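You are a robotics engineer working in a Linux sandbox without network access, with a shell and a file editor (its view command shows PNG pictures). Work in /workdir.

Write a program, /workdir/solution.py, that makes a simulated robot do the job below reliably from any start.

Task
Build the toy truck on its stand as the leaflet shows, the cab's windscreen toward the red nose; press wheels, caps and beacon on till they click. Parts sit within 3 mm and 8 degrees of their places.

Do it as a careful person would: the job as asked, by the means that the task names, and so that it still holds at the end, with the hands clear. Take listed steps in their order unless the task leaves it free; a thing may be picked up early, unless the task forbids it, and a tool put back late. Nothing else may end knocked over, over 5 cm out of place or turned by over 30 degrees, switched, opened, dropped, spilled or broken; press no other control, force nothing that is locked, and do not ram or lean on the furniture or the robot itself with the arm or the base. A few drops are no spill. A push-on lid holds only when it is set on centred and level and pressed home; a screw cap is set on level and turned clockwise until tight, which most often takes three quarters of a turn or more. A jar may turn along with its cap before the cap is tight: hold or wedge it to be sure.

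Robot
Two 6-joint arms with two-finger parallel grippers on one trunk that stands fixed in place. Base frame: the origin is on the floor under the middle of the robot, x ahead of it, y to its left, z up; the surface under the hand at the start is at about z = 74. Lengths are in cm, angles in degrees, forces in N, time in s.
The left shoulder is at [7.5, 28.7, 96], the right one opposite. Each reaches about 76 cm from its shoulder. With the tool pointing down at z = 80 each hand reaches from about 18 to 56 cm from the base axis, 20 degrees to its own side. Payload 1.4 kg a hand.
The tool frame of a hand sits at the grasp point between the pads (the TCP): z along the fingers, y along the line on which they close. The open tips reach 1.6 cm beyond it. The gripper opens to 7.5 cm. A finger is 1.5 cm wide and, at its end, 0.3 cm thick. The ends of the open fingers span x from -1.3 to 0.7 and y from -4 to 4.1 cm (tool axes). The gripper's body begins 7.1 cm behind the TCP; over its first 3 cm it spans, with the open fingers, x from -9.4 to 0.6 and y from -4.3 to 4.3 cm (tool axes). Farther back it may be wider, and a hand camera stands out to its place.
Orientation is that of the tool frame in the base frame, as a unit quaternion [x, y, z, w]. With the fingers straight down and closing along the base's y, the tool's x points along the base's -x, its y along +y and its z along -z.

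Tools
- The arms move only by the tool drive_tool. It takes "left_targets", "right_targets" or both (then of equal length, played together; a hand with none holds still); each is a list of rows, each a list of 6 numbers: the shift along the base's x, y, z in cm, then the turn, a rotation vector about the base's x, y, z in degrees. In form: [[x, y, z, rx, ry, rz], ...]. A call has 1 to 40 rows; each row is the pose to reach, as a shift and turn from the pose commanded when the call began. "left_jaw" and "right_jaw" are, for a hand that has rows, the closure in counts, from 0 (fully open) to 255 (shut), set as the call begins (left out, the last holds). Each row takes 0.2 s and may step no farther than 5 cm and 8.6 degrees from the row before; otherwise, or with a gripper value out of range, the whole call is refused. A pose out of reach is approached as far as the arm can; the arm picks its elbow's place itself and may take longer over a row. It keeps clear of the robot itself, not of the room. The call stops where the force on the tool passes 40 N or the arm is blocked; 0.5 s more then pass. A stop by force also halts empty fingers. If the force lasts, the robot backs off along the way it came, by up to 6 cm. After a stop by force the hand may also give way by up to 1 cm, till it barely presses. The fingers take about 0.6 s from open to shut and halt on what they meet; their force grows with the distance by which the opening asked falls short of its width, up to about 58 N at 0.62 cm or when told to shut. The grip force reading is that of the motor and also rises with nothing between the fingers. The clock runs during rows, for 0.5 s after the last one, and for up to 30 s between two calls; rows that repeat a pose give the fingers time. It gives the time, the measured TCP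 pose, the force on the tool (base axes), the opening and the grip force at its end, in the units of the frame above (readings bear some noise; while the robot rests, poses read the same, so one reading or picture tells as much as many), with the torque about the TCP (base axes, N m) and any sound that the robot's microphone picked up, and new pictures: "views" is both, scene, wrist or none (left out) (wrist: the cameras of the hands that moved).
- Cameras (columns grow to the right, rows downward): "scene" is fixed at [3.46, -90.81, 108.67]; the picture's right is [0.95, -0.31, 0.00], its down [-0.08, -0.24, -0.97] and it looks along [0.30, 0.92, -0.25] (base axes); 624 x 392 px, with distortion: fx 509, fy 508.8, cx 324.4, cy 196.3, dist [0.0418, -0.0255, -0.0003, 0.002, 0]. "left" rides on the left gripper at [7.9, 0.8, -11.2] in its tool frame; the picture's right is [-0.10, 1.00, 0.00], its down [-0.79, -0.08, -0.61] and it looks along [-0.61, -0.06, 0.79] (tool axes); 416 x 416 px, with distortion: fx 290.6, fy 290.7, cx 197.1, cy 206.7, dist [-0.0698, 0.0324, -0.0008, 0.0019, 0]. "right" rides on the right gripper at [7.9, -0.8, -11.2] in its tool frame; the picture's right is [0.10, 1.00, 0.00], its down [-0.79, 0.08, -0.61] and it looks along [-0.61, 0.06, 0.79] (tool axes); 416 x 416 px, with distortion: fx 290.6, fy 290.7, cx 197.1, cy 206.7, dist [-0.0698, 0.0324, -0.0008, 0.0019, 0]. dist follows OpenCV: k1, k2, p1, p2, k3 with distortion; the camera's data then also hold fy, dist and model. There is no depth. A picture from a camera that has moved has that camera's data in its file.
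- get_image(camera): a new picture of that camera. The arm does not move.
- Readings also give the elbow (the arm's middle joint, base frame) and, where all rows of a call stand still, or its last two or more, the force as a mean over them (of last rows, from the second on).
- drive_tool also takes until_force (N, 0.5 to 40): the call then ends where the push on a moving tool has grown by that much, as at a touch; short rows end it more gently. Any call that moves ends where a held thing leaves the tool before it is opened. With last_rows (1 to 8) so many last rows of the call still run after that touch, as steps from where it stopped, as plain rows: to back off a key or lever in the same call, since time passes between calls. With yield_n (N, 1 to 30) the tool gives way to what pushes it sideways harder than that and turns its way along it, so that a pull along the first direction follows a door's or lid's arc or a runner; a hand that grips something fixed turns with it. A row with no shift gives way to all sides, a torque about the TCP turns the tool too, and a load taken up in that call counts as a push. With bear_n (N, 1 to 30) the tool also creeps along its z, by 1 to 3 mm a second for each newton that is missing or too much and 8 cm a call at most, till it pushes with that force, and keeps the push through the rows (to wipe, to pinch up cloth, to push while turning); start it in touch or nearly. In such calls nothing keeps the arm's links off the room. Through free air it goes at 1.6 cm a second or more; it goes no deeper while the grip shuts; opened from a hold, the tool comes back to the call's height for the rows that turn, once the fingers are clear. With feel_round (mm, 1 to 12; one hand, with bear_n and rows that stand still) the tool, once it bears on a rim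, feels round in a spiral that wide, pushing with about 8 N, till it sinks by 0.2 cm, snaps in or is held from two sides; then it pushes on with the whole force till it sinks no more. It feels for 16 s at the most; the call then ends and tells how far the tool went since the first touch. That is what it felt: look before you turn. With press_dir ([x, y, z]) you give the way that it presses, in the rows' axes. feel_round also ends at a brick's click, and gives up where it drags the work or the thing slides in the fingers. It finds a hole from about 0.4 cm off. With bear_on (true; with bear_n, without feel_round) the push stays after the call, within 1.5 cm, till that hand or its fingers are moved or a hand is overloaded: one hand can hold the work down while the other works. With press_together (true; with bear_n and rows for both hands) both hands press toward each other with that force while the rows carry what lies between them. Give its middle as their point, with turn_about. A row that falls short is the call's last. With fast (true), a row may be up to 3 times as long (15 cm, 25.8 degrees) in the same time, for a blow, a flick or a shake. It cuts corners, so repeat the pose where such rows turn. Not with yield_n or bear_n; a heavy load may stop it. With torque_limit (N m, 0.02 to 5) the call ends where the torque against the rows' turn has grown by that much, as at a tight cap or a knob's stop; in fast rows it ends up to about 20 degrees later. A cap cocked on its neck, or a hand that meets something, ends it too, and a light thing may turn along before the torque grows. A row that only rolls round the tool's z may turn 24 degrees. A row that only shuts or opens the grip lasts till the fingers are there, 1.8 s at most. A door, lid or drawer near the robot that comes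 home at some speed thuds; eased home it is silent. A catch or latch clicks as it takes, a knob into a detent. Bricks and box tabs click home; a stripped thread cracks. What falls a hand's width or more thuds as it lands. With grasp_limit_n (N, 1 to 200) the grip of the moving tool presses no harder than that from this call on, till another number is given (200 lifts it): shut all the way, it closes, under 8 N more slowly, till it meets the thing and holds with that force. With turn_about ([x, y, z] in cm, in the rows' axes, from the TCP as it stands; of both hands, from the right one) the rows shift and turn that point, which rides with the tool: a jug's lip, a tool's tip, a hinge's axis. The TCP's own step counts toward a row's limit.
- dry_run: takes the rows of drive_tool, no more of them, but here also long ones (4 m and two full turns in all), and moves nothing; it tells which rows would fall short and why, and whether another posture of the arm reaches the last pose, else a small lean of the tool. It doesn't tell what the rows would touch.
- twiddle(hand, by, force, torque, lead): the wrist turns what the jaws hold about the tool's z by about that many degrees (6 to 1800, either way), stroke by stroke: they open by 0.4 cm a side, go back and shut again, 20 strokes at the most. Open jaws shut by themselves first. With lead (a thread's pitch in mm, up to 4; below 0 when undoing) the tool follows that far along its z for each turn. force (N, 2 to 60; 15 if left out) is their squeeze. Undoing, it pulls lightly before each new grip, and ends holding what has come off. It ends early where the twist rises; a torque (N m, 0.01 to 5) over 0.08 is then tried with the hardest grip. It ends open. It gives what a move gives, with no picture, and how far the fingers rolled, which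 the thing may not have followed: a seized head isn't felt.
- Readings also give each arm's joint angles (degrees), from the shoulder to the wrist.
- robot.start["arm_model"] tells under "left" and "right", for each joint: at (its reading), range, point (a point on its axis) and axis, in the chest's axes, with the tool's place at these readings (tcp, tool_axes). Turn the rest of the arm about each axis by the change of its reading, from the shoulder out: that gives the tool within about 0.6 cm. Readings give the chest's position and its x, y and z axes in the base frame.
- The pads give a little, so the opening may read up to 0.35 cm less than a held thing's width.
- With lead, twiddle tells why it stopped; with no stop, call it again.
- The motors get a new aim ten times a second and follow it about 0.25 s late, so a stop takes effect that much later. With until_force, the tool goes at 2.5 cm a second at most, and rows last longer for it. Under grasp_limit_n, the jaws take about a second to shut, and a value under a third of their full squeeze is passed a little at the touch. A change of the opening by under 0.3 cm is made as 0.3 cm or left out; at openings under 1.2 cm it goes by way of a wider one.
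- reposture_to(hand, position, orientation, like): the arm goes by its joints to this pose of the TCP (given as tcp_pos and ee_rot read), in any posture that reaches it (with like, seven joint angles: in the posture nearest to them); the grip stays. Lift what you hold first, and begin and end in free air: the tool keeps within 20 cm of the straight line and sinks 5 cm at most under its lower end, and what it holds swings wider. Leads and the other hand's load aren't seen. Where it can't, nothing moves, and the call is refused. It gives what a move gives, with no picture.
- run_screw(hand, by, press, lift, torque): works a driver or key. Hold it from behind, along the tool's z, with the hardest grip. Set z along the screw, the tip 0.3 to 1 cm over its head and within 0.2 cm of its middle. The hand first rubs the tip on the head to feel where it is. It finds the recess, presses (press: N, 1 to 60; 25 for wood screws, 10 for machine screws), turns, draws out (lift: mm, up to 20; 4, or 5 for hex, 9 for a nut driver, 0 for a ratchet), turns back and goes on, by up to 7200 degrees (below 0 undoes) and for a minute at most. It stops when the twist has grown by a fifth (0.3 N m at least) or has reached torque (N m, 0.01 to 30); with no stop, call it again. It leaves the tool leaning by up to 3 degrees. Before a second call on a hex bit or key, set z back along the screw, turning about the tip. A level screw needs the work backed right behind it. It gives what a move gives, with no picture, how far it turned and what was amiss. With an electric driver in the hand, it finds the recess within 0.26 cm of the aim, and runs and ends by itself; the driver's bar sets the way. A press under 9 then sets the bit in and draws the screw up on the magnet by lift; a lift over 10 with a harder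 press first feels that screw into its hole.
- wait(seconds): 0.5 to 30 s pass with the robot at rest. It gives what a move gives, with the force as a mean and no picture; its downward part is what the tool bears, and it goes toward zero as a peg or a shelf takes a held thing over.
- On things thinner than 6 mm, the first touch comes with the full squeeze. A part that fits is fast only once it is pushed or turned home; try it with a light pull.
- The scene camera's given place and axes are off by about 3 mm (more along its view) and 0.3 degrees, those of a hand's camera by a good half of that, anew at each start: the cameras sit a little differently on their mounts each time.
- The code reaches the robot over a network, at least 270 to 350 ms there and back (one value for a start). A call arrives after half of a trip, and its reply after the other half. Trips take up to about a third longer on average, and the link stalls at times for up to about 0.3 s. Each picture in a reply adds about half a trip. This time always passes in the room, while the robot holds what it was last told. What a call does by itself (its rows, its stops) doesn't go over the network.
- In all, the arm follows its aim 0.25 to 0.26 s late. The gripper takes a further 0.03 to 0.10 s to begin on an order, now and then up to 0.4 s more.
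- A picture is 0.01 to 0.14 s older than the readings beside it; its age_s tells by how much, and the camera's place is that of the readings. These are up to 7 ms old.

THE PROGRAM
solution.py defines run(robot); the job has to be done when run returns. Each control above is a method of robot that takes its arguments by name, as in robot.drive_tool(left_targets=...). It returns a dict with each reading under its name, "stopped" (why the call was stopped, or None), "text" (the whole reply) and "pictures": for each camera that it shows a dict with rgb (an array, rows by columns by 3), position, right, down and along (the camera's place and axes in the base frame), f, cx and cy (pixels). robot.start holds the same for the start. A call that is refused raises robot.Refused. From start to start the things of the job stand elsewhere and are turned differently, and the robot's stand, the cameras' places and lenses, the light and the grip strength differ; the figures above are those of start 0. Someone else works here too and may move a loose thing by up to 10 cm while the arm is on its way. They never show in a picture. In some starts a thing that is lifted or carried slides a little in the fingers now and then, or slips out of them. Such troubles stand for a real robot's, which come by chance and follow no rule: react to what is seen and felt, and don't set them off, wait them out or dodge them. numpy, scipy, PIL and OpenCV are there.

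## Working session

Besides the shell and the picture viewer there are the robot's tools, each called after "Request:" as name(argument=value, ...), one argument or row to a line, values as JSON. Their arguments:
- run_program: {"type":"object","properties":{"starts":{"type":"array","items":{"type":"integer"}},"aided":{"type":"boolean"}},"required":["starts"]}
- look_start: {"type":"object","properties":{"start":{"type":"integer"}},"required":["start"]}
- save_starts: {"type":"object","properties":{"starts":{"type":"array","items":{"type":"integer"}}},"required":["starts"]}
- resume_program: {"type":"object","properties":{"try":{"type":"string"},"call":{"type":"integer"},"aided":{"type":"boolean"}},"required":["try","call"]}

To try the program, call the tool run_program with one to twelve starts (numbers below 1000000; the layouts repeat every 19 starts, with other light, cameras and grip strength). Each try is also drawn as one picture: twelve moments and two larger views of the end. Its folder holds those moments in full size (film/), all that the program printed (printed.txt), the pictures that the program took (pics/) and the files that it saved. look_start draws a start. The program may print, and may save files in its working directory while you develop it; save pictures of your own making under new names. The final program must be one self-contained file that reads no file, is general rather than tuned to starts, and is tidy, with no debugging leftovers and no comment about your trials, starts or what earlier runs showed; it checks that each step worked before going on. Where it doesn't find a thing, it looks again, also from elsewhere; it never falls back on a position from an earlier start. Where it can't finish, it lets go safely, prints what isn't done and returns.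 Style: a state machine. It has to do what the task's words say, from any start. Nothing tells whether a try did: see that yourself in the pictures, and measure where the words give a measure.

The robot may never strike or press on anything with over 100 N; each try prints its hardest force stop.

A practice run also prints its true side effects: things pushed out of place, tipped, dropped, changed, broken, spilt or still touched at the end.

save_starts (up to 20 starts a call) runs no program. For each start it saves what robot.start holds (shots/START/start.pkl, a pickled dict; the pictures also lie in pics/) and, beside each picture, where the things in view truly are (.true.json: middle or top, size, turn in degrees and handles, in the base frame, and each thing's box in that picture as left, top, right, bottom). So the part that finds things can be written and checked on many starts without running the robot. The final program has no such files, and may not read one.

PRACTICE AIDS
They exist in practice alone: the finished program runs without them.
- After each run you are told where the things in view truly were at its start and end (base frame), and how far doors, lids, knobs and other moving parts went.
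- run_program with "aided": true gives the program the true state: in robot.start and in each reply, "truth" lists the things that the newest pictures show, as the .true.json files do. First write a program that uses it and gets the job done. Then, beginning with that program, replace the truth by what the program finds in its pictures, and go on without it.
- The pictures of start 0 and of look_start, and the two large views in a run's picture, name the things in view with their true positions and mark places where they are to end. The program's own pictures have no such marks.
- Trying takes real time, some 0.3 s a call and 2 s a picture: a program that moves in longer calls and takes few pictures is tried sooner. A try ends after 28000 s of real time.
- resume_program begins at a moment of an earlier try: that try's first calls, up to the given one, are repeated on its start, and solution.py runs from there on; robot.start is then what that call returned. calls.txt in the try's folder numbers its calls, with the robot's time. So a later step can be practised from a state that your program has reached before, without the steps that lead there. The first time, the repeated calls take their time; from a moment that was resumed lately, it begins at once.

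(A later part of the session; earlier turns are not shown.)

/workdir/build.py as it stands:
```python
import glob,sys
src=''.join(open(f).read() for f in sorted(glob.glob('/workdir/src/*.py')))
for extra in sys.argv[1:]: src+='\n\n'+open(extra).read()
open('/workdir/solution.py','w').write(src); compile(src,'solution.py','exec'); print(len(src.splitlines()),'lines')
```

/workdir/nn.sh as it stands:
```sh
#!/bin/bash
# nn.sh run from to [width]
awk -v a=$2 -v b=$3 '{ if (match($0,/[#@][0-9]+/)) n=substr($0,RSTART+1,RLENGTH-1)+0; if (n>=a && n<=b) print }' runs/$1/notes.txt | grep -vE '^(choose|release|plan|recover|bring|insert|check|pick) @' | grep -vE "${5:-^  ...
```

Request:
run_program(
  starts=[200,201,204,209,212,213,214,215,216,217,218,223],
  aided=true,
)

```text
start 200: the program ran to its end; ended at 1561 s after 505 calls; force stops 0; side effects: none; picture: runs/030_start200/film.png
truly, at the start (base frame, cm): drive motor middle [56.1, 21.7, 75.1], turned -100.0 degrees; drive motor middle [31.8, 5.2, 76.7], turned -170.0 degrees; drive motor middle [44.6, 18.9, 76.7], turned -6.0 degrees; drive motor middle [50.2, 9.5, 76.7], turned -85.0 degrees; spacer middle [28.0, -27.9, 76.2], turned 56.0 degrees; spacer middle [22.1, -20.1, 74.6], turned 78.0 degrees; spacer middle [44.5, -32.1, 76.2], turned -23.0 degrees; spacer middle [28.1, -35.7, 76.2], turned 77.0 degrees; truck deck middle [29.0, -8.5, 76.6], turned -91.0 degrees; truck cab middle [49.5, -31.1, 77.3], turned 110.0 degrees; battery pack middle [47.5, -37.5, 75.9], turned 164.0 degrees; bottle cap wheel middle [23.0, 21.5, 75.8], turned -34.0 degrees; bottle cap wheel middle [28.0, 11.0, 75.9], turned -90.0 degrees; bottle cap wheel middle [46.6, 28.5, 74.8], turned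 69.0 degrees; bottle cap wheel middle [35.7, 18.1, 75.9], turned 124.0 degrees; post cap middle [55.1, -14.9, 74.6], turned 83.0 degrees
truly, at the end (base frame, cm): drive motor middle [39.7, -12.7, 78.2], turned 90.0 degrees; drive motor middle [46.2, -4.4, 78.2], turned -90.0 degrees; drive motor middle [39.7, -4.4, 78.2], turned -90.0 degrees; drive motor middle [46.2, -12.7, 78.2], turned 90.0 degrees; spacer middle [41.1, -17.0, 78.2], turned -32.0 degrees; truck deck middle [42.9, -8.6, 79.9], turned -90.0 degrees; bottle cap wheel middle [38.2, -2.4, 78.2], turned -90.0 degrees; bottle cap wheel middle [47.7, -14.7, 78.2], turned 90.0 degrees; bottle cap wheel middle [38.2, -14.8, 78.2], turned -90.0 degrees; duster middle [54.9, -60.3, 75.7], its own corners [[49.4, -58.2, 74.3], [52.7, -67.1, 74.3], [65.3, -68.0, 74.3], [56.6, -45.2, 74.6]], 46% lying open
calls 505 real 2153 cpu 207

start 201: the program ran to its end; ended at 1828 s after 578 calls; force stops 0; side effects: none; picture: runs/030_start201/film.png
truly, at the start (base frame, cm): drive motor middle [49.5, 43.7, 76.1], turned -82.0 degrees; drive motor middle [53.8, 24.5, 76.7], turned -94.0 degrees; drive motor middle [45.9, 35.0, 76.7], turned -75.0 degrees; drive motor middle [60.2, 24.5, 76.7], turned -85.0 degrees; spacer middle [34.7, -6.0, 76.2], turned -18.0 degrees; spacer middle [38.2, -8.8, 76.2], turned -73.0 degrees; spacer middle [40.5, -19.4, 76.2], turned -84.0 degrees; spacer middle [47.1, -21.7, 76.2], turned -18.0 degrees; truck deck middle [39.0, 6.5, 76.6], turned -91.0 degrees; truck cab middle [57.7, -23.7, 77.3], turned 22.0 degrees; battery pack middle [44.4, -12.6, 75.9], turned -29.0 degrees; bottle cap wheel middle [35.2, 40.4, 75.9], turned 92.0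 degrees; bottle cap wheel middle [32.8, 27.5, 75.7], turned 18.0 degrees; bottle cap wheel middle [52.2, 35.3, 75.9], turned -116.0 degrees; bottle cap wheel middle [47.3, 21.3, 75.9], turned -40.0 degrees; post cap middle [58.1, -11.7, 75.8], turned -141.0 degrees
truly, at the end (base frame, cm): drive motor middle [49.8, 2.4, 78.2], turned 90.0 degrees; drive motor middle [49.7, 10.7, 78.2], turned -90.0 degrees; drive motor middle [56.3, 10.7, 78.2], turned -89.0 degrees; spacer middle [51.2, -1.9, 78.2], turned 44.0 degrees; truck deck middle [53.1, 6.5, 79.9], turned -90.0 degrees; truck cab middle [53.1, 2.0, 82.0], turned -90.0 degrees; battery pack middle [53.1, 10.1, 80.6], turned 90.0 degrees; bottle cap wheel middle [48.3, 0.4, 78.2], turned 90.0 degrees; bottle cap wheel middle [57.9, 0.4, 78.2], turned -90.0 degrees; bottle cap wheel middle [57.8, 12.8, 78.2], turned -89.0 degrees; bottle cap wheel middle [48.2, 12.8, 78.2], turned -90.0 degrees; post cap middle [51.2, -1.8, 80.5], turned -133.0 degrees; post cap middle [51.1, 15.0, 80.5], turned 73.0 degrees; post cap middle [54.9, 15.0, 80.5], turned -169.0 degrees; post cap middle [55.0, -1.8, 80.5], turned 105.0 degrees; beacon middle [53.1, 2.0, 84.2], turned 10.0 degrees
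Setback: the wheel does not go in.
Setback: the motor may have left its place.
calls 578 real 2518 cpu 208

start 204: the program ran to its end; ended at 1537 s after 493 calls; force stops 0; side effects: none; picture: runs/030_start204/film.png
truly, at the start (base frame, cm): drive motor middle [46.0, 26.7, 76.4], turned 94.0 degrees; drive motor middle [47.2, 13.0, 76.7], turned -117.0 degrees; drive motor middle [54.3, 27.7, 76.2], turned 107.0 degrees; drive motor middle [55.8, 15.6, 76.7], turned -78.0 degrees; spacer middle [27.5, -33.6, 75.1], turned 2.0 degrees; spacer middle [53.0, -38.9, 76.2], turned 124.0 degrees; spacer middle [41.1, -44.3, 75.1], turned -42.0 degrees; spacer middle [37.9, -43.2, 75.1], turned 63.0 degrees; truck deck middle [34.0, -8.5, 76.6], turned -91.0 degrees; truck cab middle [40.9, -24.8, 77.3], turned -83.0 degrees; battery pack middle [54.0, -32.0, 75.9], turned -84.0 degrees; bottle cap wheel middle [29.6, 21.1, 75.9], turned 42.0 degrees; bottle cap wheel middle [30.7, 10.0, 75.9], turned 20.0 degrees; bottle cap wheel middle [36.6, 27.4, 75.4], turned 110.0 degrees; bottle cap wheel middle [40.7, 15.5, 75.9], turned -17.0 degrees; post cap middle [33.3, 3.4, 75.8], turned 110.0 degrees
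truly, at the end (base frame, cm): drive motor middle [51.4, -12.6, 78.2], turned 90.0 degrees; drive motor middle [51.3, -4.3, 78.2], turned -90.0 degrees; drive motor middle [44.7, -4.4, 78.2], turned -90.0 degrees; drive motor middle [44.8, -12.7, 78.2], turned 91.0 degrees; spacer middle [50.0, -16.8, 78.2], turned 32.0 degrees; spacer middle [46.2, -16.9, 78.2], turned 104.0 degrees; truck deck middle [48.1, -8.4, 79.9], turned -89.0 degrees; truck cab middle [48.1, -13.0, 82.0], turned -90.0 degrees; battery pack middle [48.1, -4.8, 80.6], turned -89.0 degrees; bottle cap wheel middle [43.2, -2.3, 78.2], turned 90.0 degrees; bottle cap wheel middle [52.9, -14.6, 78.2], turned 90.0 degrees; bottle cap wheel middle [43.3, -14.7, 78.2], turned -89.0 degrees; bottle cap wheel middle [52.8, -2.2, 78.2], turned -90.0 degrees; post cap middle [50.0, -16.9, 80.5], turned 75.0 degrees; post cap middle [46.1, -0.1, 80.5], turned 41.0 degrees; post cap middle [46.2, -16.9, 80.5], turned -162.0 degrees
Setback: no way to take the motor.
Setback: the beacon slipped out of the fingers.
calls 493 real 2130 cpu 188

start 209: the program ran to its end; ended at 2033 s after 604 calls; force stops 0; side effects: none; picture: runs/030_start209/film.png
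truly, at the start (base frame, cm): drive motor middle [36.8, 27.0, 76.7], turned -163.0 degrees; drive motor middle [45.0, 12.2, 76.7], turned 100.0 degrees; drive motor middle [55.2, 33.3, 75.6], turned 73.0 degrees; drive motor middle [50.2, 14.5, 76.7], turned -85.0 degrees; spacer middle [23.7, -21.1, 76.2], turned 123.0 degrees; spacer middle [41.7, -39.2, 75.1], turned 164.0 degrees; spacer middle [42.7, -28.6, 76.2], turned -95.0 degrees; truck deck middle [29.0, -3.5, 76.6], turned -91.0 degrees; truck cab middle [48.2, -35.5, 77.3], turned 166.0 degrees; battery pack middle [31.9, -18.9, 75.9], turned 12.0 degrees; bottle cap wheel middle [26.7, 21.5, 75.9], turned -105.0 degrees; bottle cap wheel middle [24.2, 11.0, 75.9], turned 102.0 degrees; bottle cap wheel middle [36.5, 34.7, 74.8], turned -60.0 degrees; bottle cap wheel middle [35.8, 16.0, 75.9], turned -90.0 degrees; post cap middle [55.7, -9.7, 74.9], turned 34.0 degrees; post cap middle [49.8, -19.4, 75.8], turned 110.0 degrees
truly, at the end (base frame, cm): drive motor middle [39.7, 0.7, 78.2], turned -90.0 degrees; drive motor middle [39.8, -7.6, 78.2], turned 90.0 degrees; spacer middle [41.2, -11.8, 78.2], turned -162.0 degrees; spacer middle [44.9, -11.8, 78.2], turned -122.0 degrees; truck deck middle [43.0, -3.4, 79.9], turned -90.0 degrees; truck cab middle [48.2, -35.5, 77.3], turned 166.0 degrees; battery pack middle [31.9, -18.9, 75.9], turned 11.0 degrees; bottle cap wheel middle [38.3, 2.8, 78.2], turned 90.0 degrees; bottle cap wheel middle [47.8, -9.6, 78.2], turned -90.0 degrees; bottle cap wheel middle [38.3, -9.6, 78.2], turned 90.0 degrees; bottle cap wheel middle [47.8, 2.7, 78.2], turned 91.0 degrees; post cap middle [56.8, -10.5, 74.7], turned 24.0 degrees; post cap middle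 [41.1, -11.8, 80.5], turned 146.0 degrees; post cap middle [41.1, 5.0, 80.5], turned -108.0 degrees; post cap middle [44.9, -11.8, 80.5], turned -142.0 degrees; beacon middle [26.6, -39.9, 74.8], turned 0.0 degrees
Setback: the spacer does not go in.
Setback: the fingers missed the cap.
Setback: the fingers missed the cap.
Setback: no way to take the cap.
Not done: 1 of 4, cap.
Not done: 1 of 1, battery.
Not done: 1 of 1, cab.
Not done: 1 of 1, beacon.
calls 604 real 2510 cpu 266

start 212: the program ran to its end; ended at 1494 s after 484 calls; force stops 0; side effects: none; picture: runs/030_start212/film.png
truly, at the start (base frame, cm): drive motor middle [46.8, 33.3, 76.7], turned 156.0 degrees; drive motor middle [45.2, 17.8, 76.7], turned -173.0 degrees; drive motor middle [41.0, 39.1, 75.6], turned 28.0 degrees; drive motor middle [29.1, 20.9, 76.7], turned -98.0 degrees; spacer middle [44.9, -23.4, 76.2], turned -4.0 degrees; spacer middle [43.7, -19.7, 76.2], turned -149.0 degrees; spacer middle [33.0, -34.2, 75.1], turned 130.0 degrees; spacer middle [25.7, -29.5, 76.2], turned -63.0 degrees; truck deck middle [24.0, 1.5, 76.6], turned -91.0 degrees; truck cab middle [33.0, -19.7, 77.3], turned 115.0 degrees; battery pack middle [47.9, -11.1, 75.9], turned -66.0 degrees; bottle cap wheel middle [24.2, 38.6, 74.8], turned 0.0 degrees; bottle cap wheel middle [22.4, 16.2, 75.9], turned 75.0 degrees; bottle cap wheel middle [31.1, 34.4, 75.9], turned -70.0 degrees; bottle cap wheel middle [21.1, 31.4, 75.9], turned -26.0 degrees; post cap middle [36.0, -14.0, 75.8], turned 86.0 degrees
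truly, at the end (base frame, cm): drive motor middle [41.2, 5.7, 78.2], turned -90.0 degrees; drive motor middle [34.7, -2.6, 78.2], turned 90.0 degrees; drive motor middle [34.7, 5.6, 78.2], turned -90.0 degrees; drive motor middle [41.3, -2.6, 78.2], turned 90.0 degrees; spacer middle [36.1, -6.8, 78.2], turned -8.0 degrees; spacer middle [39.8, -6.9, 78.2], turned -157.0 degrees; truck deck middle [38.0, 1.5, 79.9], turned -90.0 degrees; truck cab middle [38.0, -3.0, 82.0], turned -90.0 degrees; battery pack middle [38.0, 5.1, 80.6], turned -90.0 degrees; bottle cap wheel middle [33.2, -4.6, 78.2], turned 90.0 degrees; bottle cap wheel middle [42.7, 7.7, 78.2], turned -90.0 degrees; bottle cap wheel middle [42.7, -4.7, 78.2], turned -90.0 degrees; post cap middle [36.0, 9.9, 80.5], turned -73.0 degrees; post cap middle [39.8, -6.9, 80.5], turned -19.0 degrees; post cap middle [36.0, -6.9, 80.5], turned 47.0 degrees; post cap middle [39.8, 9.9, 80.5], turned 58.0 degrees
Setback: the battery is not to be seen clearly.
calls 484 real 2199 cpu 191

start 213: the program ran to its end; ended at 1701 s after 559 calls; force stops 0; side effects: none; picture: runs/030_start213/film.png
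truly, at the start (base frame, cm): drive motor middle [38.0, 28.0, 75.6], turned -156.0 degrees; drive motor middle [45.2, 6.1, 76.7], turned 92.0 degrees; drive motor middle [49.1, 19.9, 76.7], turned 117.0 degrees; drive motor middle [50.3, 9.3, 76.7], turned -118.0 degrees; spacer middle [24.4, -23.9, 76.2], turned -177.0 degrees; spacer middle [47.7, -40.2, 76.2], turned -101.0 degrees; spacer middle [27.3, -44.4, 75.1], turned -34.0 degrees; spacer middle [27.7, -34.8, 76.2], turned -86.0 degrees; truck deck middle [29.0, -8.5, 76.6], turned -91.0 degrees; truck cab middle [49.6, -24.8, 77.3], turned 150.0 degrees; battery pack middle [49.0, -32.0, 75.9], turned -84.0 degrees; bottle cap wheel middle [28.0, 20.0, 75.9], turned -90.0 degrees; bottle cap wheel middle [24.5, 28.0, 74.8], turned 38.0 degrees; bottle cap wheel middle [34.4, 19.3, 75.9], turned -57.0 degrees; bottle cap wheel middle [38.0, 10.0, 75.9], turned 28.0 degrees; post cap middle [22.2, -31.3, 74.6], turned -90.0 degrees
truly, at the end (base frame, cm): drive motor middle [39.7, -12.7, 78.2], turned 91.0 degrees; drive motor middle [46.4, -12.6, 78.2], turned 91.0 degrees; drive motor middle [39.6, -4.3, 78.2], turned -89.0 degrees; spacer middle [41.2, -16.9, 78.2], turned -40.0 degrees; spacer middle [45.0, -16.9, 78.2], turned -17.0 degrees; truck deck middle [43.0, -8.4, 79.9], turned -89.0 degrees; truck cab middle [43.0, -13.0, 82.0], turned -89.0 degrees; battery pack middle [42.8, -4.8, 80.6], turned -89.0 degrees; bottle cap wheel middle [38.1, -2.3, 78.2], turned 90.0 degrees; bottle cap wheel middle [47.9, -14.6, 78.2], turned 91.0 degrees; bottle cap wheel middle [38.3, -14.8, 78.2], turned -89.0 degrees; bottle cap wheel middle [47.7, -2.1, 78.2], turned 91.0 degrees; post cap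 middle [44.8, 0.0, 80.5], turned -100.0 degrees; post cap middle [41.2, -16.9, 80.5], turned 18.0 degrees; post cap middle [45.0, -16.8, 80.5], turned -151.0 degrees; beacon middle [43.0, -13.0, 84.2], turned 125.0 degrees
Setback: the cap is not to be seen clearly.
Setback: the cap is the wrong way round.
calls 559 real 2346 cpu 211

start 214: the program ran to its end; ended at 1763 s after 564 calls; force stops 0; side effects: none; picture: runs/030_start214/film.png
truly, at the start (base frame, cm): drive motor middle [49.8, 39.8, 75.6], turned -157.0 degrees; drive motor middle [46.6, 16.1, 76.7], turned -176.0 degrees; drive motor middle [40.2, 32.9, 76.7], turned -107.0 degrees; drive motor middle [60.3, 19.3, 76.7], turned 64.0 degrees; spacer middle [38.0, 13.9, 76.2], turned -69.0 degrees; spacer middle [35.6, -11.5, 76.2], turned 48.0 degrees; spacer middle [34.2, -29.1, 76.2], turned -142.0 degrees; spacer middle [38.8, -32.3, 76.2], turned 31.0 degrees; truck deck middle [39.0, 1.5, 76.6], turned -91.0 degrees; truck cab middle [51.7, -18.6, 77.3], turned -174.0 degrees; battery pack middle [44.9, -19.2, 75.9], turned 36.0 degrees; bottle cap wheel middle [33.0, 32.8, 75.7], turned 123.0 degrees; bottle cap wheel middle [35.1, 23.4, 75.9], turned -72.0 degrees; bottle cap wheel middle [49.6, 30.2, 75.9], turned -7.0 degrees; bottle cap wheel middle [45.8, 21.0, 75.9], turned -90.0 degrees; post cap middle [35.4, -19.6, 75.8], turned -67.0 degrees
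truly, at the end (base frame, cm): drive motor middle [56.3, -2.6, 78.2], turned 90.0 degrees; drive motor middle [56.4, 5.7, 78.2], turned -89.0 degrees; drive motor middle [49.8, -2.5, 78.2], turned 90.0 degrees; drive motor middle [49.8, 5.7, 78.2], turned -90.0 degrees; spacer middle [55.0, -6.9, 78.2], turned -106.0 degrees; spacer middle [51.1, -6.8, 78.2], turned -174.0 degrees; truck deck middle [53.1, 1.6, 79.9], turned -90.0 degrees; truck cab middle [53.1, -2.9, 82.0], turned -90.0 degrees; battery pack middle [53.1, 5.2, 80.6], turned 90.0 degrees; bottle cap wheel middle [48.3, 7.7, 78.2], turned 90.0 degrees; bottle cap wheel middle [48.3, -4.6, 78.2], turned 90.0 degrees; bottle cap wheel middle [57.8, 7.8, 78.2], turned 91.0 degrees; bottle cap wheel middle [57.8, -4.6, 78.2], turned -90.0 degrees; post cap middle [51.2, -6.8, 80.5], turned 162.0 degrees; post cap middle [55.0, -6.8, 80.5], turned -85.0 degrees; post cap middle [51.2, 10.0, 80.5], turned 143.0 degrees
Setback: the motor is not to be seen clearly.
Setback: the battery is not to be seen clearly.
calls 564 real 2475 cpu 213

start 215: the program ran to its end; ended at 1759 s after 557 calls; force stops 0; side effects: none; picture: runs/030_start215/film.png
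truly, at the start (base frame, cm): drive motor middle [63.1, 34.0, 76.7], turned -5.0 degrees; drive motor middle [57.8, 27.6, 76.7], turned 163.0 degrees; drive motor middle [60.5, 42.6, 76.2], turned 88.0 degrees; drive motor middle [37.5, 25.9, 76.7], turned 143.0 degrees; spacer middle [56.0, -11.4, 76.2], turned -157.0 degrees; spacer middle [34.7, -12.5, 76.2], turned 102.0 degrees; spacer middle [47.6, -27.3, 76.2], turned 14.0 degrees; spacer middle [40.2, -26.5, 76.2], turned -155.0 degrees; truck deck middle [39.0, 6.5, 76.6], turned -91.0 degrees; truck cab middle [48.8, -12.2, 77.3], turned -178.0 degrees; battery pack middle [59.0, -17.0, 75.9], turned -84.0 degrees; bottle cap wheel middle [37.3, 36.5, 75.9], turned 12.0 degrees; bottle cap wheel middle [38.4, 42.6, 74.8], turned 174.0 degrees; bottle cap wheel middle [47.3, 39.8, 75.9], turned -134.0 degrees; bottle cap wheel middle [45.8, 26.0, 75.9], turned -90.0 degrees; post cap middle [31.4, -15.5, 74.7], turned -73.0 degrees
truly, at the end (base frame, cm): drive motor middle [56.3, 10.7, 78.2], turned -89.0 degrees; drive motor middle [49.8, 2.4, 78.2], turned 91.0 degrees; drive motor middle [49.7, 10.7, 78.2], turned -90.0 degrees; spacer middle [51.2, -1.8, 78.2], turned 87.0 degrees; spacer middle [51.1, 14.9, 78.2], turned -174.0 degrees; truck deck middle [53.0, 6.6, 79.9], turned -90.0 degrees; truck cab middle [53.1, 2.0, 82.0], turned -90.0 degrees; battery pack middle [53.1, 10.1, 80.6], turned -89.0 degrees; bottle cap wheel middle [48.3, 0.3, 78.2], turned 91.0 degrees; bottle cap wheel middle [57.8, 12.8, 78.2], turned 91.0 degrees; bottle cap wheel middle [58.0, 0.4, 78.2], turned -89.0 degrees; bottle cap wheel middle [48.2, 12.7, 78.2], turned 90.0 degrees; post cap middle [51.0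, 14.9, 80.5], turned -97.0 degrees; post cap middle [54.8, 15.0, 80.5], turned 111.0 degrees; post cap middle [55.0, -1.8, 80.5], turned 170.0 degrees; post cap middle [51.2, -1.9, 80.5], turned -16.0 degrees
Setback: the motor slipped out of the fingers.
calls 557 real 2369 cpu 200

start 216: the program ran to its end; ended at 1535 s after 503 calls; force stops 0; side effects: none; picture: runs/030_start216/film.png
truly, at the start (base frame, cm): drive motor middle [44.8, 28.2, 76.7], turned -83.0 degrees; drive motor middle [37.5, 16.3, 76.7], turned -147.0 degrees; drive motor middle [26.3, 38.8, 75.6], turned 91.0 degrees; drive motor middle [45.2, 19.5, 76.7], turned -85.0 degrees; spacer middle [30.9, -15.2, 76.2], turned 141.0 degrees; spacer middle [32.1, -33.2, 75.1], turned -65.0 degrees; spacer middle [20.8, -33.9, 75.1], turned 102.0 degrees; truck deck middle [24.0, 1.5, 76.6], turned -91.0 degrees; truck cab middle [36.5, -16.5, 77.3], turned -174.0 degrees; battery pack middle [44.9, -16.2, 75.9], turned -89.0 degrees; bottle cap wheel middle [20.8, 18.3, 75.9], turned -108.0 degrees; bottle cap wheel middle [38.3, 38.8, 74.8], turned -149.0 degrees; bottle cap wheel middle [38.6, 27.0, 75.9], turned -28.0 degrees; post cap middle [33.5, -21.5, 75.8], turned -132.0 degrees; post cap middle [40.6, -16.3, 75.8], turned 179.0 degrees; post cap middle [24.0, -24.1, 75.8], turned 65.0 degrees
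truly, at the end (base frame, cm): drive motor middle [34.7, -2.7, 78.2], turned 90.0 degrees; drive motor middle [41.3, -2.7, 78.2], turned 90.0 degrees; drive motor middle [34.6, 5.6, 78.2], turned -90.0 degrees; drive motor middle [41.3, 5.6, 78.2], turned -90.0 degrees; spacer middle [39.8, -6.9, 78.2], turned -20.0 degrees; spacer middle [36.0, -7.0, 78.2], turned 140.0 degrees; truck deck middle [38.0, 1.4, 79.9], turned -90.0 degrees; truck cab middle [38.0, -3.2, 82.0], turned -90.0 degrees; battery pack middle [38.0, 5.1, 80.6], turned -90.0 degrees; bottle cap wheel middle [33.2, 7.7, 78.2], turned 90.0 degrees; bottle cap wheel middle [42.8, -4.7, 78.2], turned 90.0 degrees; bottle cap wheel middle [42.8, 7.6, 78.2], turned -90.0 degrees; bottle cap wheel middle [33.2, -4.7, 78.2], turned -90.0 degrees; post cap middle [39.8, -6.9, 80.5], turned -49.0 degrees; post cap middle [36.0, -6.9, 80.5], turned 165.0 degrees; post cap middle [39.9, 9.9, 80.5], turned 11.0 degrees
Setback: the cap did not click.
calls 503 real 2186 cpu 186

start 217: the program ran to its end; ended at 1961 s after 601 calls; force stops 0; side effects: none; picture: runs/030_start217/film.png
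truly, at the start (base frame, cm): drive motor middle [50.2, 34.7, 75.6], turned 13.0 degrees; drive motor middle [29.7, 15.4, 76.7], turned 148.0 degrees; drive motor middle [40.5, 26.0, 76.7], turned 78.0 degrees; drive motor middle [55.2, 14.5, 76.7], turned -85.0 degrees; spacer middle [54.0, -35.5, 76.2], turned 113.0 degrees; spacer middle [32.4, -19.8, 76.2], turned -67.0 degrees; spacer middle [38.2, -40.1, 75.1], turned 164.0 degrees; spacer middle [47.3, -26.8, 76.2], turned 53.0 degrees; truck deck middle [34.0, -3.5, 76.6], turned -91.0 degrees; truck cab middle [53.5, -20.1, 77.3], turned 89.0 degrees; battery pack middle [42.5, -22.8, 75.9], turned -104.0 degrees; bottle cap wheel middle [33.7, 31.3, 75.6], turned -45.0 degrees; bottle cap wheel middle [30.0, 22.2, 75.9], turned -78.0 degrees; bottle cap wheel middle [60.7, 30.7, 74.8], turned -169.0 degrees; bottle cap wheel middle [42.9, 15.7, 75.9], turned 4.0 degrees; post cap middle [36.3, -23.4, 75.8], turned 31.0 degrees
truly, at the end (base frame, cm): drive motor middle [44.8, -7.7, 78.2], turned 91.0 degrees; spacer middle [50.1, -11.8, 78.2], turned -131.0 degrees; spacer middle [49.8, 4.9, 78.2], turned 147.0 degrees; spacer middle [46.1, 4.9, 78.2], turned -18.0 degrees; spacer middle [46.2, -11.8, 78.2], turned 126.0 degrees; truck deck middle [48.0, -3.5, 79.9], turned -89.0 degrees; truck cab middle [48.1, -8.1, 82.0], turned -89.0 degrees; battery pack middle [47.9, 0.2, 80.6], turned -89.0 degrees; bottle cap wheel middle [43.3, -9.7, 78.2], turned 91.0 degrees; bottle cap wheel middle [52.9, -9.7, 78.2], turned -89.0 degrees; bottle cap wheel middle [52.7, 2.8, 78.2], turned -89.0 degrees; post cap middle [46.1, 4.9, 80.5], turned -4.0 degrees; post cap middle [50.0, -11.9, 80.5], turned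 -52.0 degrees; post cap middle [46.2, -11.9, 80.5], turned -158.0 degrees; post cap middle [49.9, 4.9, 80.5], turned -141.0 degrees; beacon middle [48.1, -8.1, 84.2], turned 70.0 degrees
Setback: the wheel is not to be seen clearly.
Setback: the wheel is not to be seen clearly.
Setback: the wheel is not to be seen clearly.
Setback: the wheel is not to be seen clearly.
Setback: the wheel is not to be seen clearly.
Setback: the wheel is not to be seen clearly.
Setback: the wheel is not to be seen clearly.
Setback: the wheel is not to be seen clearly.
Setback: the wheel is not to be seen clearly.
Setback: the wheel is not to be seen clearly.
calls 601 real 2534 cpu 228

start 218: the program ran to its end; ended at 1889 s after 608 calls; force stops 0; side effects: none; picture: runs/030_start218/film.png
truly, at the start (base frame, cm): drive motor middle [61.8, 45.1, 75.6], turned 111.0 degrees; drive motor middle [58.8, 24.5, 76.7], turned -94.0 degrees; drive motor middle [50.0, 43.5, 76.0], turned 135.0 degrees; drive motor middle [66.1, 28.2, 76.7], turned 9.0 degrees; spacer middle [58.8, -10.3, 76.2], turned 51.0 degrees; spacer middle [49.8, -12.3, 76.2], turned 60.0 degrees; spacer middle [52.0, -33.0, 75.1], turned 11.0 degrees; spacer middle [51.3, -27.1, 76.2], turned 30.0 degrees; truck deck middle [44.0, 6.5, 76.6], turned -91.0 degrees; truck cab middle [64.6, -21.4, 77.3], turned -67.0 degrees; battery pack middle [64.1, -11.1, 75.9], turned 157.0 degrees; bottle cap wheel middle [51.3, 27.2, 75.9], turned 180.0 degrees; bottle cap wheel middle [42.5, 27.7, 75.9], turned 38.0 degrees; bottle cap wheel middle [50.8, 35.0, 75.9], turned -90.0 degrees; bottle cap wheel middle [57.6, 32.8, 75.9], turned 112.0 degrees; post cap middle [54.1, -12.3, 75.8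], turned 120.0 degrees
truly, at the end (base frame, cm): drive motor middle [54.7, 10.6, 78.2], turned -90.0 degrees; drive motor middle [61.2, 10.6, 78.2], turned -90.0 degrees; drive motor middle [54.7, 2.3, 78.2], turned 90.0 degrees; spacer middle [56.1, -1.9, 78.2], turned 42.0 degrees; truck deck middle [58.0, 6.5, 79.9], turned -89.0 degrees; truck cab middle [58.0, 1.9, 82.0], turned -89.0 degrees; battery pack middle [57.9, 10.1, 80.6], turned -89.0 degrees; bottle cap wheel middle [53.2, 12.7, 78.2], turned 90.0 degrees; bottle cap wheel middle [62.7, 12.7, 78.2], turned 90.0 degrees; bottle cap wheel middle [62.8, 0.3, 78.2], turned -90.0 degrees; bottle cap wheel middle [53.2, 0.3, 78.2], turned -90.0 degrees; post cap middle [56.1, -1.9, 80.5], turned 122.0 degrees; post cap middle [59.8, 14.9, 80.5], turned -173.0 degrees; post cap middle [59.9, -1.9, 80.5], turned 7.0 degrees; post cap middle [56.0, 14.9, 80.5], turned 149.0 degrees; beacon middle [58.0, 1.9, 84.2], turned -108.0 degrees
Setback: the motor is not to be seen clearly.
Setback: no room to press the part home.
calls 608 real 2555 cpu 229

start 223: the program did not end by itself; ended at 968 s after 308 calls; force stops 0; side effects: none; picture: runs/030_start223/film.png
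truly, at the start (base frame, cm): drive motor middle [46.0, 26.7, 76.4], turned 94.0 degrees; drive motor middle [47.2, 13.0, 76.7], turned -117.0 degrees; drive motor middle [54.3, 27.7, 76.2], turned 107.0 degrees; drive motor middle [55.8, 15.6, 76.7], turned -78.0 degrees; spacer middle [27.5, -33.6, 75.1], turned 2.0 degrees; spacer middle [53.0, -38.9, 76.2], turned 124.0 degrees; spacer middle [41.1, -44.3, 75.1], turned -42.0 degrees; spacer middle [37.9, -43.2, 75.1], turned 63.0 degrees; truck deck middle [34.0, -8.5, 76.6], turned -91.0 degrees; truck cab middle [40.9, -24.8, 77.3], turned -83.0 degrees; battery pack middle [54.0, -32.0, 75.9], turned -84.0 degrees; bottle cap wheel middle [29.6, 21.1, 75.9], turned 42.0 degrees; bottle cap wheel middle [30.7, 10.0, 75.9], turned 20.0 degrees; bottle cap wheel middle [36.6, 27.4, 75.4], turned 110.0 degrees; bottle cap wheel middle [40.7, 15.5, 75.9], turned -17.0 degrees; post cap middle [33.3, 3.4, 75.8], turned 110.0 degrees
truly, at the end (base frame, cm): drive motor middle [51.3, -12.6, 78.2], turned 90.0 degrees; drive motor middle [51.3, -4.3, 78.2], turned -89.0 degrees; drive motor middle [44.7, -4.3, 78.2], turned -90.0 degrees; drive motor middle [44.7, -12.6, 78.2], turned 91.0 degrees; spacer middle [27.5, -33.6, 75.1], turned 2.0 degrees; spacer middle [53.0, -38.9, 76.2], turned 124.0 degrees; spacer middle [41.1, -44.3, 75.1], turned -42.0 degrees; spacer middle [37.9, -43.2, 75.1], turned 63.0 degrees; truck deck middle [34.0, -8.5, 76.6], turned -91.0 degrees; truck cab middle [40.9, -24.8, 77.3], turned -83.0 degrees; battery pack middle [54.0, -32.0, 75.9], turned -84.0 degrees; bottle cap wheel middle [43.2, -2.3, 78.2], turned -90.0 degrees; bottle cap wheel middle [52.8, -14.6, 78.2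], turned -90.0 degrees; bottle cap wheel middle [43.2, -14.7, 78.2], turned -89.0 degrees; bottle cap wheel middle [52.7, -2.2, 78.2], turned -89.0 degrees; post cap middle [33.3, 3.4, 75.8], turned 110.0 degrees
```

```bash
cd /workdir; python3 build.py; md5sum solution.py; echo; cat runs/030_start223/printed.txt | tail -20; tail -3 runs/030_start223/calls.txt; tail -30 runs/030_start223/notes.txt | cut -c1-220; ls -la --time-style=full-iso runs/030_start223 runs/030_start218 | cut -c25-
```

```text
3248 lines
94f3f36313c030d4cc6cc862da2009f0  solution.py

306 960.0 s drive_tool
307 962.6 s drive_tool
308 967.9 s drive_tool
  #293 r cha:60,98/8/0 whe:48,93/4/0! whe:51,93/20/1 dec:62,93/62/2 cap:58,85/38/0
  #294 r cha:61,93/15/0 mot:52,87/5/0! whe:54,85/12/1 whe:63,89/25/1 dec:64,86/117/2 cap:62,92/42/0
bring @294 wheel right
  #295 r cha:71,90/91/1 sta:65,85/23/1 mot:86,97/26/0 mot:65,88/8/0 mot:65,92/43/1 mot:90,100/57/0 whe:33,97/3/0! whe:69,87/26/2 whe:48,81/23/0 dec:52,59/57/1 cab:62,72/51/1 bat:52,99/11/0
insert @295 wheel right
  #296 r cha:74,93/51/1 sta:67,93/8/2 mot:67,90/28/1 mot:66,91/31/0 whe:68,88/14/2 whe:61,96/20/0 dec:47,49/45/1 cab:69,82/36/2
  #297 r cha:77,94/56/1 sta:66,92/8/2 mot:69,96/29/0 mot:63,91/33/0 mot:94,100/8/0 whe:69,95/15/1 whe:66,95/21/0 dec:47,49/45/1 cab:70,81/36/2
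  I mouth wheel #297 off [-0.04  0.02  1.21] ang 0.1 F [-0.  0.  2.] w 4.06 
  #298 r cha:75,94/66/1 sta:56,84/13/2 mot:82,97/11/0 mot:63,90/23/1 mot:57,89/32/0 mot:87,100/13/0 whe:67,91/12/1 whe:54,93/22/0 dec:46,68/40/0 cab:70,83/34/2
  I   adv #298 off [0.01 0.04 0.38] ang 0.3 F [1. 0. 4.] w 4.06 
  #299 r cha:72,92/67/1 sta:66,88/18/2 mot:83,99/12/0 mot:71,96/26/1 mot:64,90/36/0 mot:93,100/16/0 whe:75,98/13/1 whe:51,86/22/0 dec:33,43/24/5! cab:71,85/36/2
  I   adv #299 off [0.02 0.08 0.13] ang 0.5 F [0. 0. 3.] w 4.06 
release @299 wheel right
  I in #299 off [0.02 0.08 0.13] ang 0.5 F [0. 0. 3.] w 4.06 
  #301 r cha:66,93/143/0 sta:70,90/48/1 mot:74,95/44/0 mot:79,99/48/1 mot:73,92/49/1 mot:89,98/57/0 whe:30,67/10/0 whe:75,96/28/1 whe:22,93/2/0! whe:71,88/38/2 dec:61,87/39/1 cab:62,88/56/2 bat:48,96/9/0
check @301 wheel right
  I verdict #301 wheel True 0.74828786
  I sits wheel #301 off [-0.02 -0.04  0.26] ang 2.9 F [-1. -1. -2.] w 4.77 
squeeze @301 wheel right
  #302 r cha:53,85/114/0 sta:72,96/57/1 mot:86,98/78/1 mot:33,74/15/1 mot:59,77/39/2 whe:63,89/22/1 whe:45,76/26/1 dec:64,74/99/5 cab:89,100/36/0
  #303 r cha:55,85/107/1 sta:75,94/53/1 mot:71,98/63/1 mot:30,90/2/0! mot:57,75/35/1 whe:60,86/21/0 whe:47,84/28/0 dec:63,75/82/2
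  I jaws #305 3.78 56.6 heard: snap
  #307 r cha:50,80/103/3 sta:74,97/59/0 mot:79,98/73/1 mot:55,78/36/1 mot:59,79/44/1 whe:56,81/20/0 whe:72,90/7/0 whe:51,75/22/1 dec:62,73/100/2
check @307 wheel right
  I verdict #307 wheel True 0.8242916
  I sits wheel #307 off [-0.02  0.01  0.01] ang 0.5 F [-0. -2.  1.] w 4.90 
choose @307 wheel right
study @307 spacer right
  #308 r spa:85,97/57/0 spa:89,99/51/0 spa:88,97/65/1 bea:78,100/81/2 cap:70,93/37/1 cap:56,89/33/1
plan @308 spacer right


nt     4096 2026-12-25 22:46:22.305617151 +0000 .
nt     4096 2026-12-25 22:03:04.781507592 +0000 ..
nt    14110 1970-01-01 00:00:00.000000000 +0000 calls.txt
nt     4096 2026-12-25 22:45:33.329615085 +0000 ck
nt     4096 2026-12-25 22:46:22.241617148 +0000 film
nt  1487621 1970-01-01 00:00:00.000000000 +0000 film.png
nt 93630221 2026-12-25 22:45:36.480751317 +0000 log.pkl
nt    66179 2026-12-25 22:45:33.337615086 +0000 notes.txt
nt    36864 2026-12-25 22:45:32.537573197 +0000 pics
nt      115 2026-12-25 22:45:36.481615218 +0000 printed.txt
nt  2176707 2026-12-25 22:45:33.001615071 +0000 seen.pkl
nt   180028 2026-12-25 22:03:00.714455082 +0000 solution.py



nt     4096 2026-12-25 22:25:15.645563725 +0000 .
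nt     4096 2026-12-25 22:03:04.781507592 +0000 ..
nt     6934 1970-01-01 00:00:00.000000000 +0000 calls.txt
nt     4096 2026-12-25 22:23:41.741559765 +0000 ck
nt     4096 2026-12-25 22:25:15.549563721 +0000 film
nt  1336457 1970-01-01 00:00:00.000000000 +0000 film.png
nt 54122717 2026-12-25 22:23:46.101559949 +0000 log.pkl
nt    29091 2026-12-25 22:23:46.869559981 +0000 notes.txt
nt    20480 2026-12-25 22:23:46.080113356 +0000 pics
nt        0 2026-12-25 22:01:52.629187694 +0000 printed.txt
nt  1081997 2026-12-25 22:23:46.317559958 +0000 seen.pkl
nt   180028 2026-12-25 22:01:52.208776713 +0000 solution.py
```

```bash
cd /workdir; grep -n "SETBACK" runs/030_start209/notes.txt runs/030_start217/notes.txt | cut -c1-160; ./nn.sh 030_start209 555 604 190 | tail -70
```

```text
runs/030_start209/notes.txt:523:  SETBACK @357 insert: the spacer does not go in
runs/030_start209/notes.txt:685:  SETBACK @447 pick: the fingers missed the cap
runs/030_start209/notes.txt:732:  SETBACK @476 pick: the fingers missed the cap
runs/030_start209/notes.txt:738:  SETBACK @479 plan: no way to take the cap
runs/030_start217/notes.txt:386:  SETBACK @270 study: the wheel is not to be seen clearly
runs/030_start217/notes.txt:400:  SETBACK @280 study: the wheel is not to be seen clearly
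runs/030_start217/notes.txt:414:  SETBACK @290 study: the wheel is not to be seen clearly
runs/030_start217/notes.txt:428:  SETBACK @300 study: the wheel is not to be seen clearly
runs/030_start217/notes.txt:442:  SETBACK @310 study: the wheel is not to be seen clearly
runs/030_start217/notes.txt:454:  SETBACK @317 study: the wheel is not to be seen clearly
runs/030_start217/notes.txt:477:  SETBACK @331 study: the wheel is not to be seen clearly
runs/030_start217/notes.txt:491:  SETBACK @341 study: the wheel is not to be seen clearly
runs/030_start217/notes.txt:505:  SETBACK @351 study: the wheel is not to be seen clearly
runs/030_start217/notes.txt:519:  SETBACK @361 study: the wheel is not to be seen clearly
search @556 cap left
search @559 cap left
search @562 cap left
look_over @582 cap right
search @586 cap right
finish @603 cap left
```

```bash
cd /workdir; ./nn.sh 030_start209 430 500 200 ZZZ | tail -75
```

```text
 I adv #436 off [-0.03 0.04 0.3] ang 0.3 F [0. -0. 0.] w 1.15 
 #437 r dec:49,72/63/0 sta:57,87/40/1 cha:55,79/30/0 mot:20,76/3/1! mot:89,99/15/0 mot:32,70/9/0 whe:73,94/14/0 whe:56,88/31/0 spa:42,93/7/0 cap:44,65/21/0 cap:13,79/3/0!
 I adv #437 off [-0.03 0.04 0.11] ang 0.3 F [1. -0. 3.] w 1.15 
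 I push #438 None [-0. -0. -18.] [0.07 0.01 -0.09] heard: snap
 I in #438 off [-0.01 0.07 0.01] ang 0.1 F [1. -1. 1.] w 1.15 heard: snap
 #440 r dec:47,69/81/1 sta:53,85/36/1 cha:58,82/33/0 mot:16,73/3/0! mot:14,100/1/0! mot:87,100/22/0 mot:29,67/8/0 whe:52,80/15/0 whe:44,87/4/0! whe:70,88/10/1 whe:56,89/31/0 spa:26,100/3/0! cap:44,72/
 I verdict #440 cap True 0.82962537
 I sits cap #440 off [-0. 0. -0.] ang 0.0 F [-1. 0. 0.] w 1.86 
study @440 cap right
 #441 r cha:38,89/6/2 mot:29,43/10/1! whe:40,52/21/1! cap:36,83/25/1
 move cap right w 1.3 cost 10.0 z [0.06 0.77 -0.64] [-0.22 -0.26 -0.94] from [56. -9.9 75.] to [39.9 -26.5 75.8] rest
 #443 r sta:41,63/8/1 cha:38,66/17/1 whe:77,96/20/2 whe:74,88/22/2 spa:7,66/0/0! spa:68,89/22/0 cap:14,30/1/0! cap:40,69/17/3
 #444 r NOGRID sta:44,68/13/3 cha:28,56/12/0! whe:85,100/20/1 whe:74,93/12/2 cap:11,40/5/1!
 I jaws #446 0.0 44.7 
 SETBACK @447 pick: the fingers missed the cap
study @448 cap right
 #449 r cab:72,82/122/1 bea:77,97/29/0 cap:51,89/36/0
 #450 r sta:56,88/10/1 cha:28,60/7/0! whe:64,85/13/0 cab:67,82/41/2 bat:54,86/20/0 cap:60,84/42/1
 move cap right w 1.3 cost 1.3 z [-0.04 0.16 -0.99] [-0.07 0.15 -0.99] from [35.6 -37.6 75.8] to [41.4 4.6 80.7] seat
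 #451 r cap:43,90/30/1 cab:67,82/80/1 bea:52,70/34/0
 #452 r cap:36,87/24/0 cab:73,82/42/1 bea:58,74/37/0
 I jaws #454 1.17 58.3 
 #455 r cap:47,89/10/2 cab:65,91/20/2 bea:71,85/43/0
 #456 r cap:32,87/10/0 cab:73,86/53/1 bea:52,68/32/0
 #457 r dec:54,84/55/3 sta:54,81/45/1 cha:40,71/35/1 mot:28,40/14/1! mot:59,80/9/0 mot:16,42/3/0! whe:65,92/15/0 whe:75,92/39/0 whe:68,87/14/0 cap:14,82/4/0!
 #458 r dec:50,68/36/1 sta:53,83/39/0 cha:46,75/32/1 mot:22,33/10/1! mot:44,76/4/0! whe:69,98/11/0 whe:75,89/40/0 whe:34,66/3/0! cap:16,69/5/0!
 #459 r dec:49,70/32/4 sta:53,79/40/1 cha:43,73/32/0 mot:20,32/9/1! mot:52,96/5/0! whe:65,94/10/0 whe:70,89/38/0 cap:14,75/4/0!
 #460 r dec:51,69/34/1 sta:54,83/41/0 cha:44,74/31/0 mot:20,33/9/1! mot:61,96/5/0! whe:65,98/10/0 whe:72,89/39/0 whe:34,68/2/0! cap:14,77/5/0!
 I mouth cap #460 off [-0.01 -0.05 1.08] ang 0.1 F [-0. -1. 1.] w 1.17 
 #461 r dec:57,79/32/1 sta:55,81/42/0 cha:40,71/27/1 mot:19,30/8/1! mot:56,100/4/0! whe:68,94/10/0 whe:74,92/40/0 spa:13,92/1/0! cap:16,78/5/0!
 I adv #461 off [-0.03 -0.04 0.37] ang 0.2 F [1. -1. 2.] w 1.17 
 #462 r dec:58,76/31/0 sta:54,82/43/0 cha:39,70/27/1 mot:22,37/9/1! mot:71,98/6/0 whe:69,98/10/0 whe:73,89/38/0 spa:13,92/1/0! cap:17,73/5/0!
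 I adv #462 off [-0.05 -0.03 0.21] ang 0.3 F [1. 0. 2.] w 1.17 
 I push #463 None [-0. -0. -18.] [0.1 -0.04 -0.] heard: snap
 I in #463 off [0.04 0.1 0.1] ang 0.4 F [1. -2. 0.] w 1.17 heard: snap
 #465 r dec:61,83/41/1 sta:58,84/52/0 cha:36,63/27/1 mot:23,37/11/2! mot:39,58/6/0! whe:49,85/9/0 whe:71,88/37/0 whe:60,77/7/1 cap:12,50/8/0!
 I verdict #465 cap True 1.0
 I sits cap #465 off [0. 0. -0.] ang 0.0 F [-0. 1. -2.] w 1.89 
study @465 cap right
 #466 r cha:50,95/8/2 mot:34,65/12/2 whe:41,55/21/0 cap:60,97/35/8
 move cap right w 1.3 cost 11.0 z [0.14 0.84 -0.52] [-0.12 0.32 -0.94] from [56.2 -11.2 75.2] to [32.4 -29.5 75.8] rest
 #468 r NOGRID sta:51,66/12/1 cha:33,58/17/0! mot:61,72/10/0 mot:15,83/1/0! whe:40,73/6/0 whe:85,93/28/2 spa:44,73/5/0! spa:60,74/16/1 cap:19,38/8/1!
study @468 cap right
 #470 r cha:55,96/10/0 mot:19,70/4/1! whe:47,68/25/1 cap:58,97/20/0
 move cap right w 1.3 cost 10.1 z [0.14 0.84 -0.52] [-0.12 0.32 -0.94] from [56.2 -11.2 75.2] to [32.4 -29.5 75.8] rest
 #472 r sta:42,69/14/1 cha:37,66/24/1 mot:3,21/0/0! mot:60,72/10/0 mot:16,66/3/0! mot:16,72/1/0! whe:48,88/9/0 whe:70,83/26/2 spa:49,78/5/0! spa:60,76/16/0 cap:17,37/7/2!
 #473 r NOGRID sta:43,79/22/3 cha:33,71/17/1 whe:80,95/17/1 cap:9,36/2/2!
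 I jaws #475 0.0 44.3 
 SETBACK @476 pick: the fingers missed the cap
study @477 cap right
 #479 r cha:56,96/10/0 mot:13,46/2/1! whe:51,63/27/1 cap:56,94/32/4
 SETBACK @479 plan: no way to take the cap
look_over @480 cap right
 #482 r dec:67,90/86/1 sta:59,87/22/1 cha:26,63/22/1 mot:54,88/28/0 mot:54,98/5/1! mot:54,82/26/0 whe:54,78/19/0 whe:55,67/23/1 cap:43,65/15/0
 #483 r dec:48,65/105/5 sta:38,70/27/3 cha:45,81/36/1 mot:21,47/12/2! mot:80,89/19/0 mot:77,85/25/1 mot:32,53/16/1! whe:42,87/15/0 whe:62,87/13/0 whe:49,67/25/3 whe:35,59/20/2! cap:45,75/32/1 cap:23,4
 #484 r dec:55,74/101/4 sta:55,82/14/1 cha:65,83/25/1 mot:33,69/11/1 mot:15,95/2/0! mot:91,100/24/0 mot:11,23/1/0! whe:46,93/9/0 whe:69,97/12/0 whe:67,88/38/0 spa:8,77/0/0! cap:34,63/24/0
 #485 r dec:57,91/120/1 sta:59,90/40/1 cha:28,59/37/1! mot:62,87/32/0 mot:66,84/30/1 mot:54,67/22/0 mot:69,96/38/1 whe:46,82/11/0 whe:74,91/25/1 whe:64,77/35/0 whe:61,78/22/0 cap:26,61/18/0 cap:17,67/
search @485 cap right
 #486 r dec:46,82/43/1 sta:56,84/20/0 cha:33,59/31/1! mot:72,97/37/2 mot:64,71/13/0 whe:68,88/37/0 cap:23,64/16/1 cap:38,83/10/1
 #488 r sta:49,85/23/1 cha:34,61/13/1 whe:67,89/27/0
 #489 r cha:33,90/3/0! whe:59,82/22/0
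search @489 cap right
 #490 r dec:62,72/47/0 sta:74,92/6/0 mot:23,35/3/0! mot:80,88/22/0 whe:61,90/20/0 whe:54,73/9/0 cap:34,64/24/0 cap:15,20/8/17!
 I verdict #490 cap False 0.5807671
 #491 r dec:68,89/51/3 cha:34,57/7/0! mot:62,84/23/1 mot:53,78/19/0 whe:42,58/18/1 whe:70,84/24/2 cap:46,77/32/1 cap:26,33/14/12!
 I verdict #491 cap False 0.6105755
 #492 r dec:39,67/45/2 sta:49,84/26/1 cha:68,85/26/0 mot:35,85/9/0 mot:37,87/10/1 whe:75,93/42/0 whe:81,96/31/0 cap:41,79/29/0
 #493 r dec:57,84/116/2 sta:63,86/59/1 cha:37,69/43/1 mot:61,77/25/0 mot:36,56/16/1! mot:35,78/8/1 mot:83,99/18/0 whe:61,85/35/0 whe:72,94/26/0 whe:63,84/21/0 spa:68,99/14/0 spa:64,98/11/0 cap:33,69/2
 #494 r dec:41,61/30/1 sta:74,90/32/1 cha:36,56/23/0! whe:59,79/29/0 spa:56,82/19/0 spa:66,95/13/0 cap:35,62/20/0 bat:56,82/26/1
 #495 r dec:48,80/44/1 sta:74,95/43/0 cha:31,59/48/1! mot:50,76/20/0 mot:78,96/34/0 whe:83,96/23/0 whe:61,83/15/0 whe:59,74/25/0 spa:79,99/22/0 spa:56,84/7/0 cap:34,58/22/0! bat:61,89/19/1
 #496 r dec:74,90/25/1 sta:63,91/25/1 cha:41,71/50/1 whe:47,67/5/0! spa:81,92/32/0 spa:86,99/33/0 cap:10,25/1/0! cap:45,77/12/0 cab:53,71/109/2
 #497 r cab:62,79/93/1 bea:64,75/33/0
 #498 r bea:64,78/64/2
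 #499 r cab:60,76/124/2
 #500 r dec:38,65/44/1 sta:47,81/23/1 cha:67,86/25/0 mot:34,83/8/1 mot:38,81/10/0 whe:75,95/41/0 whe:79,96/31/0 cap:45,79/32/0
```

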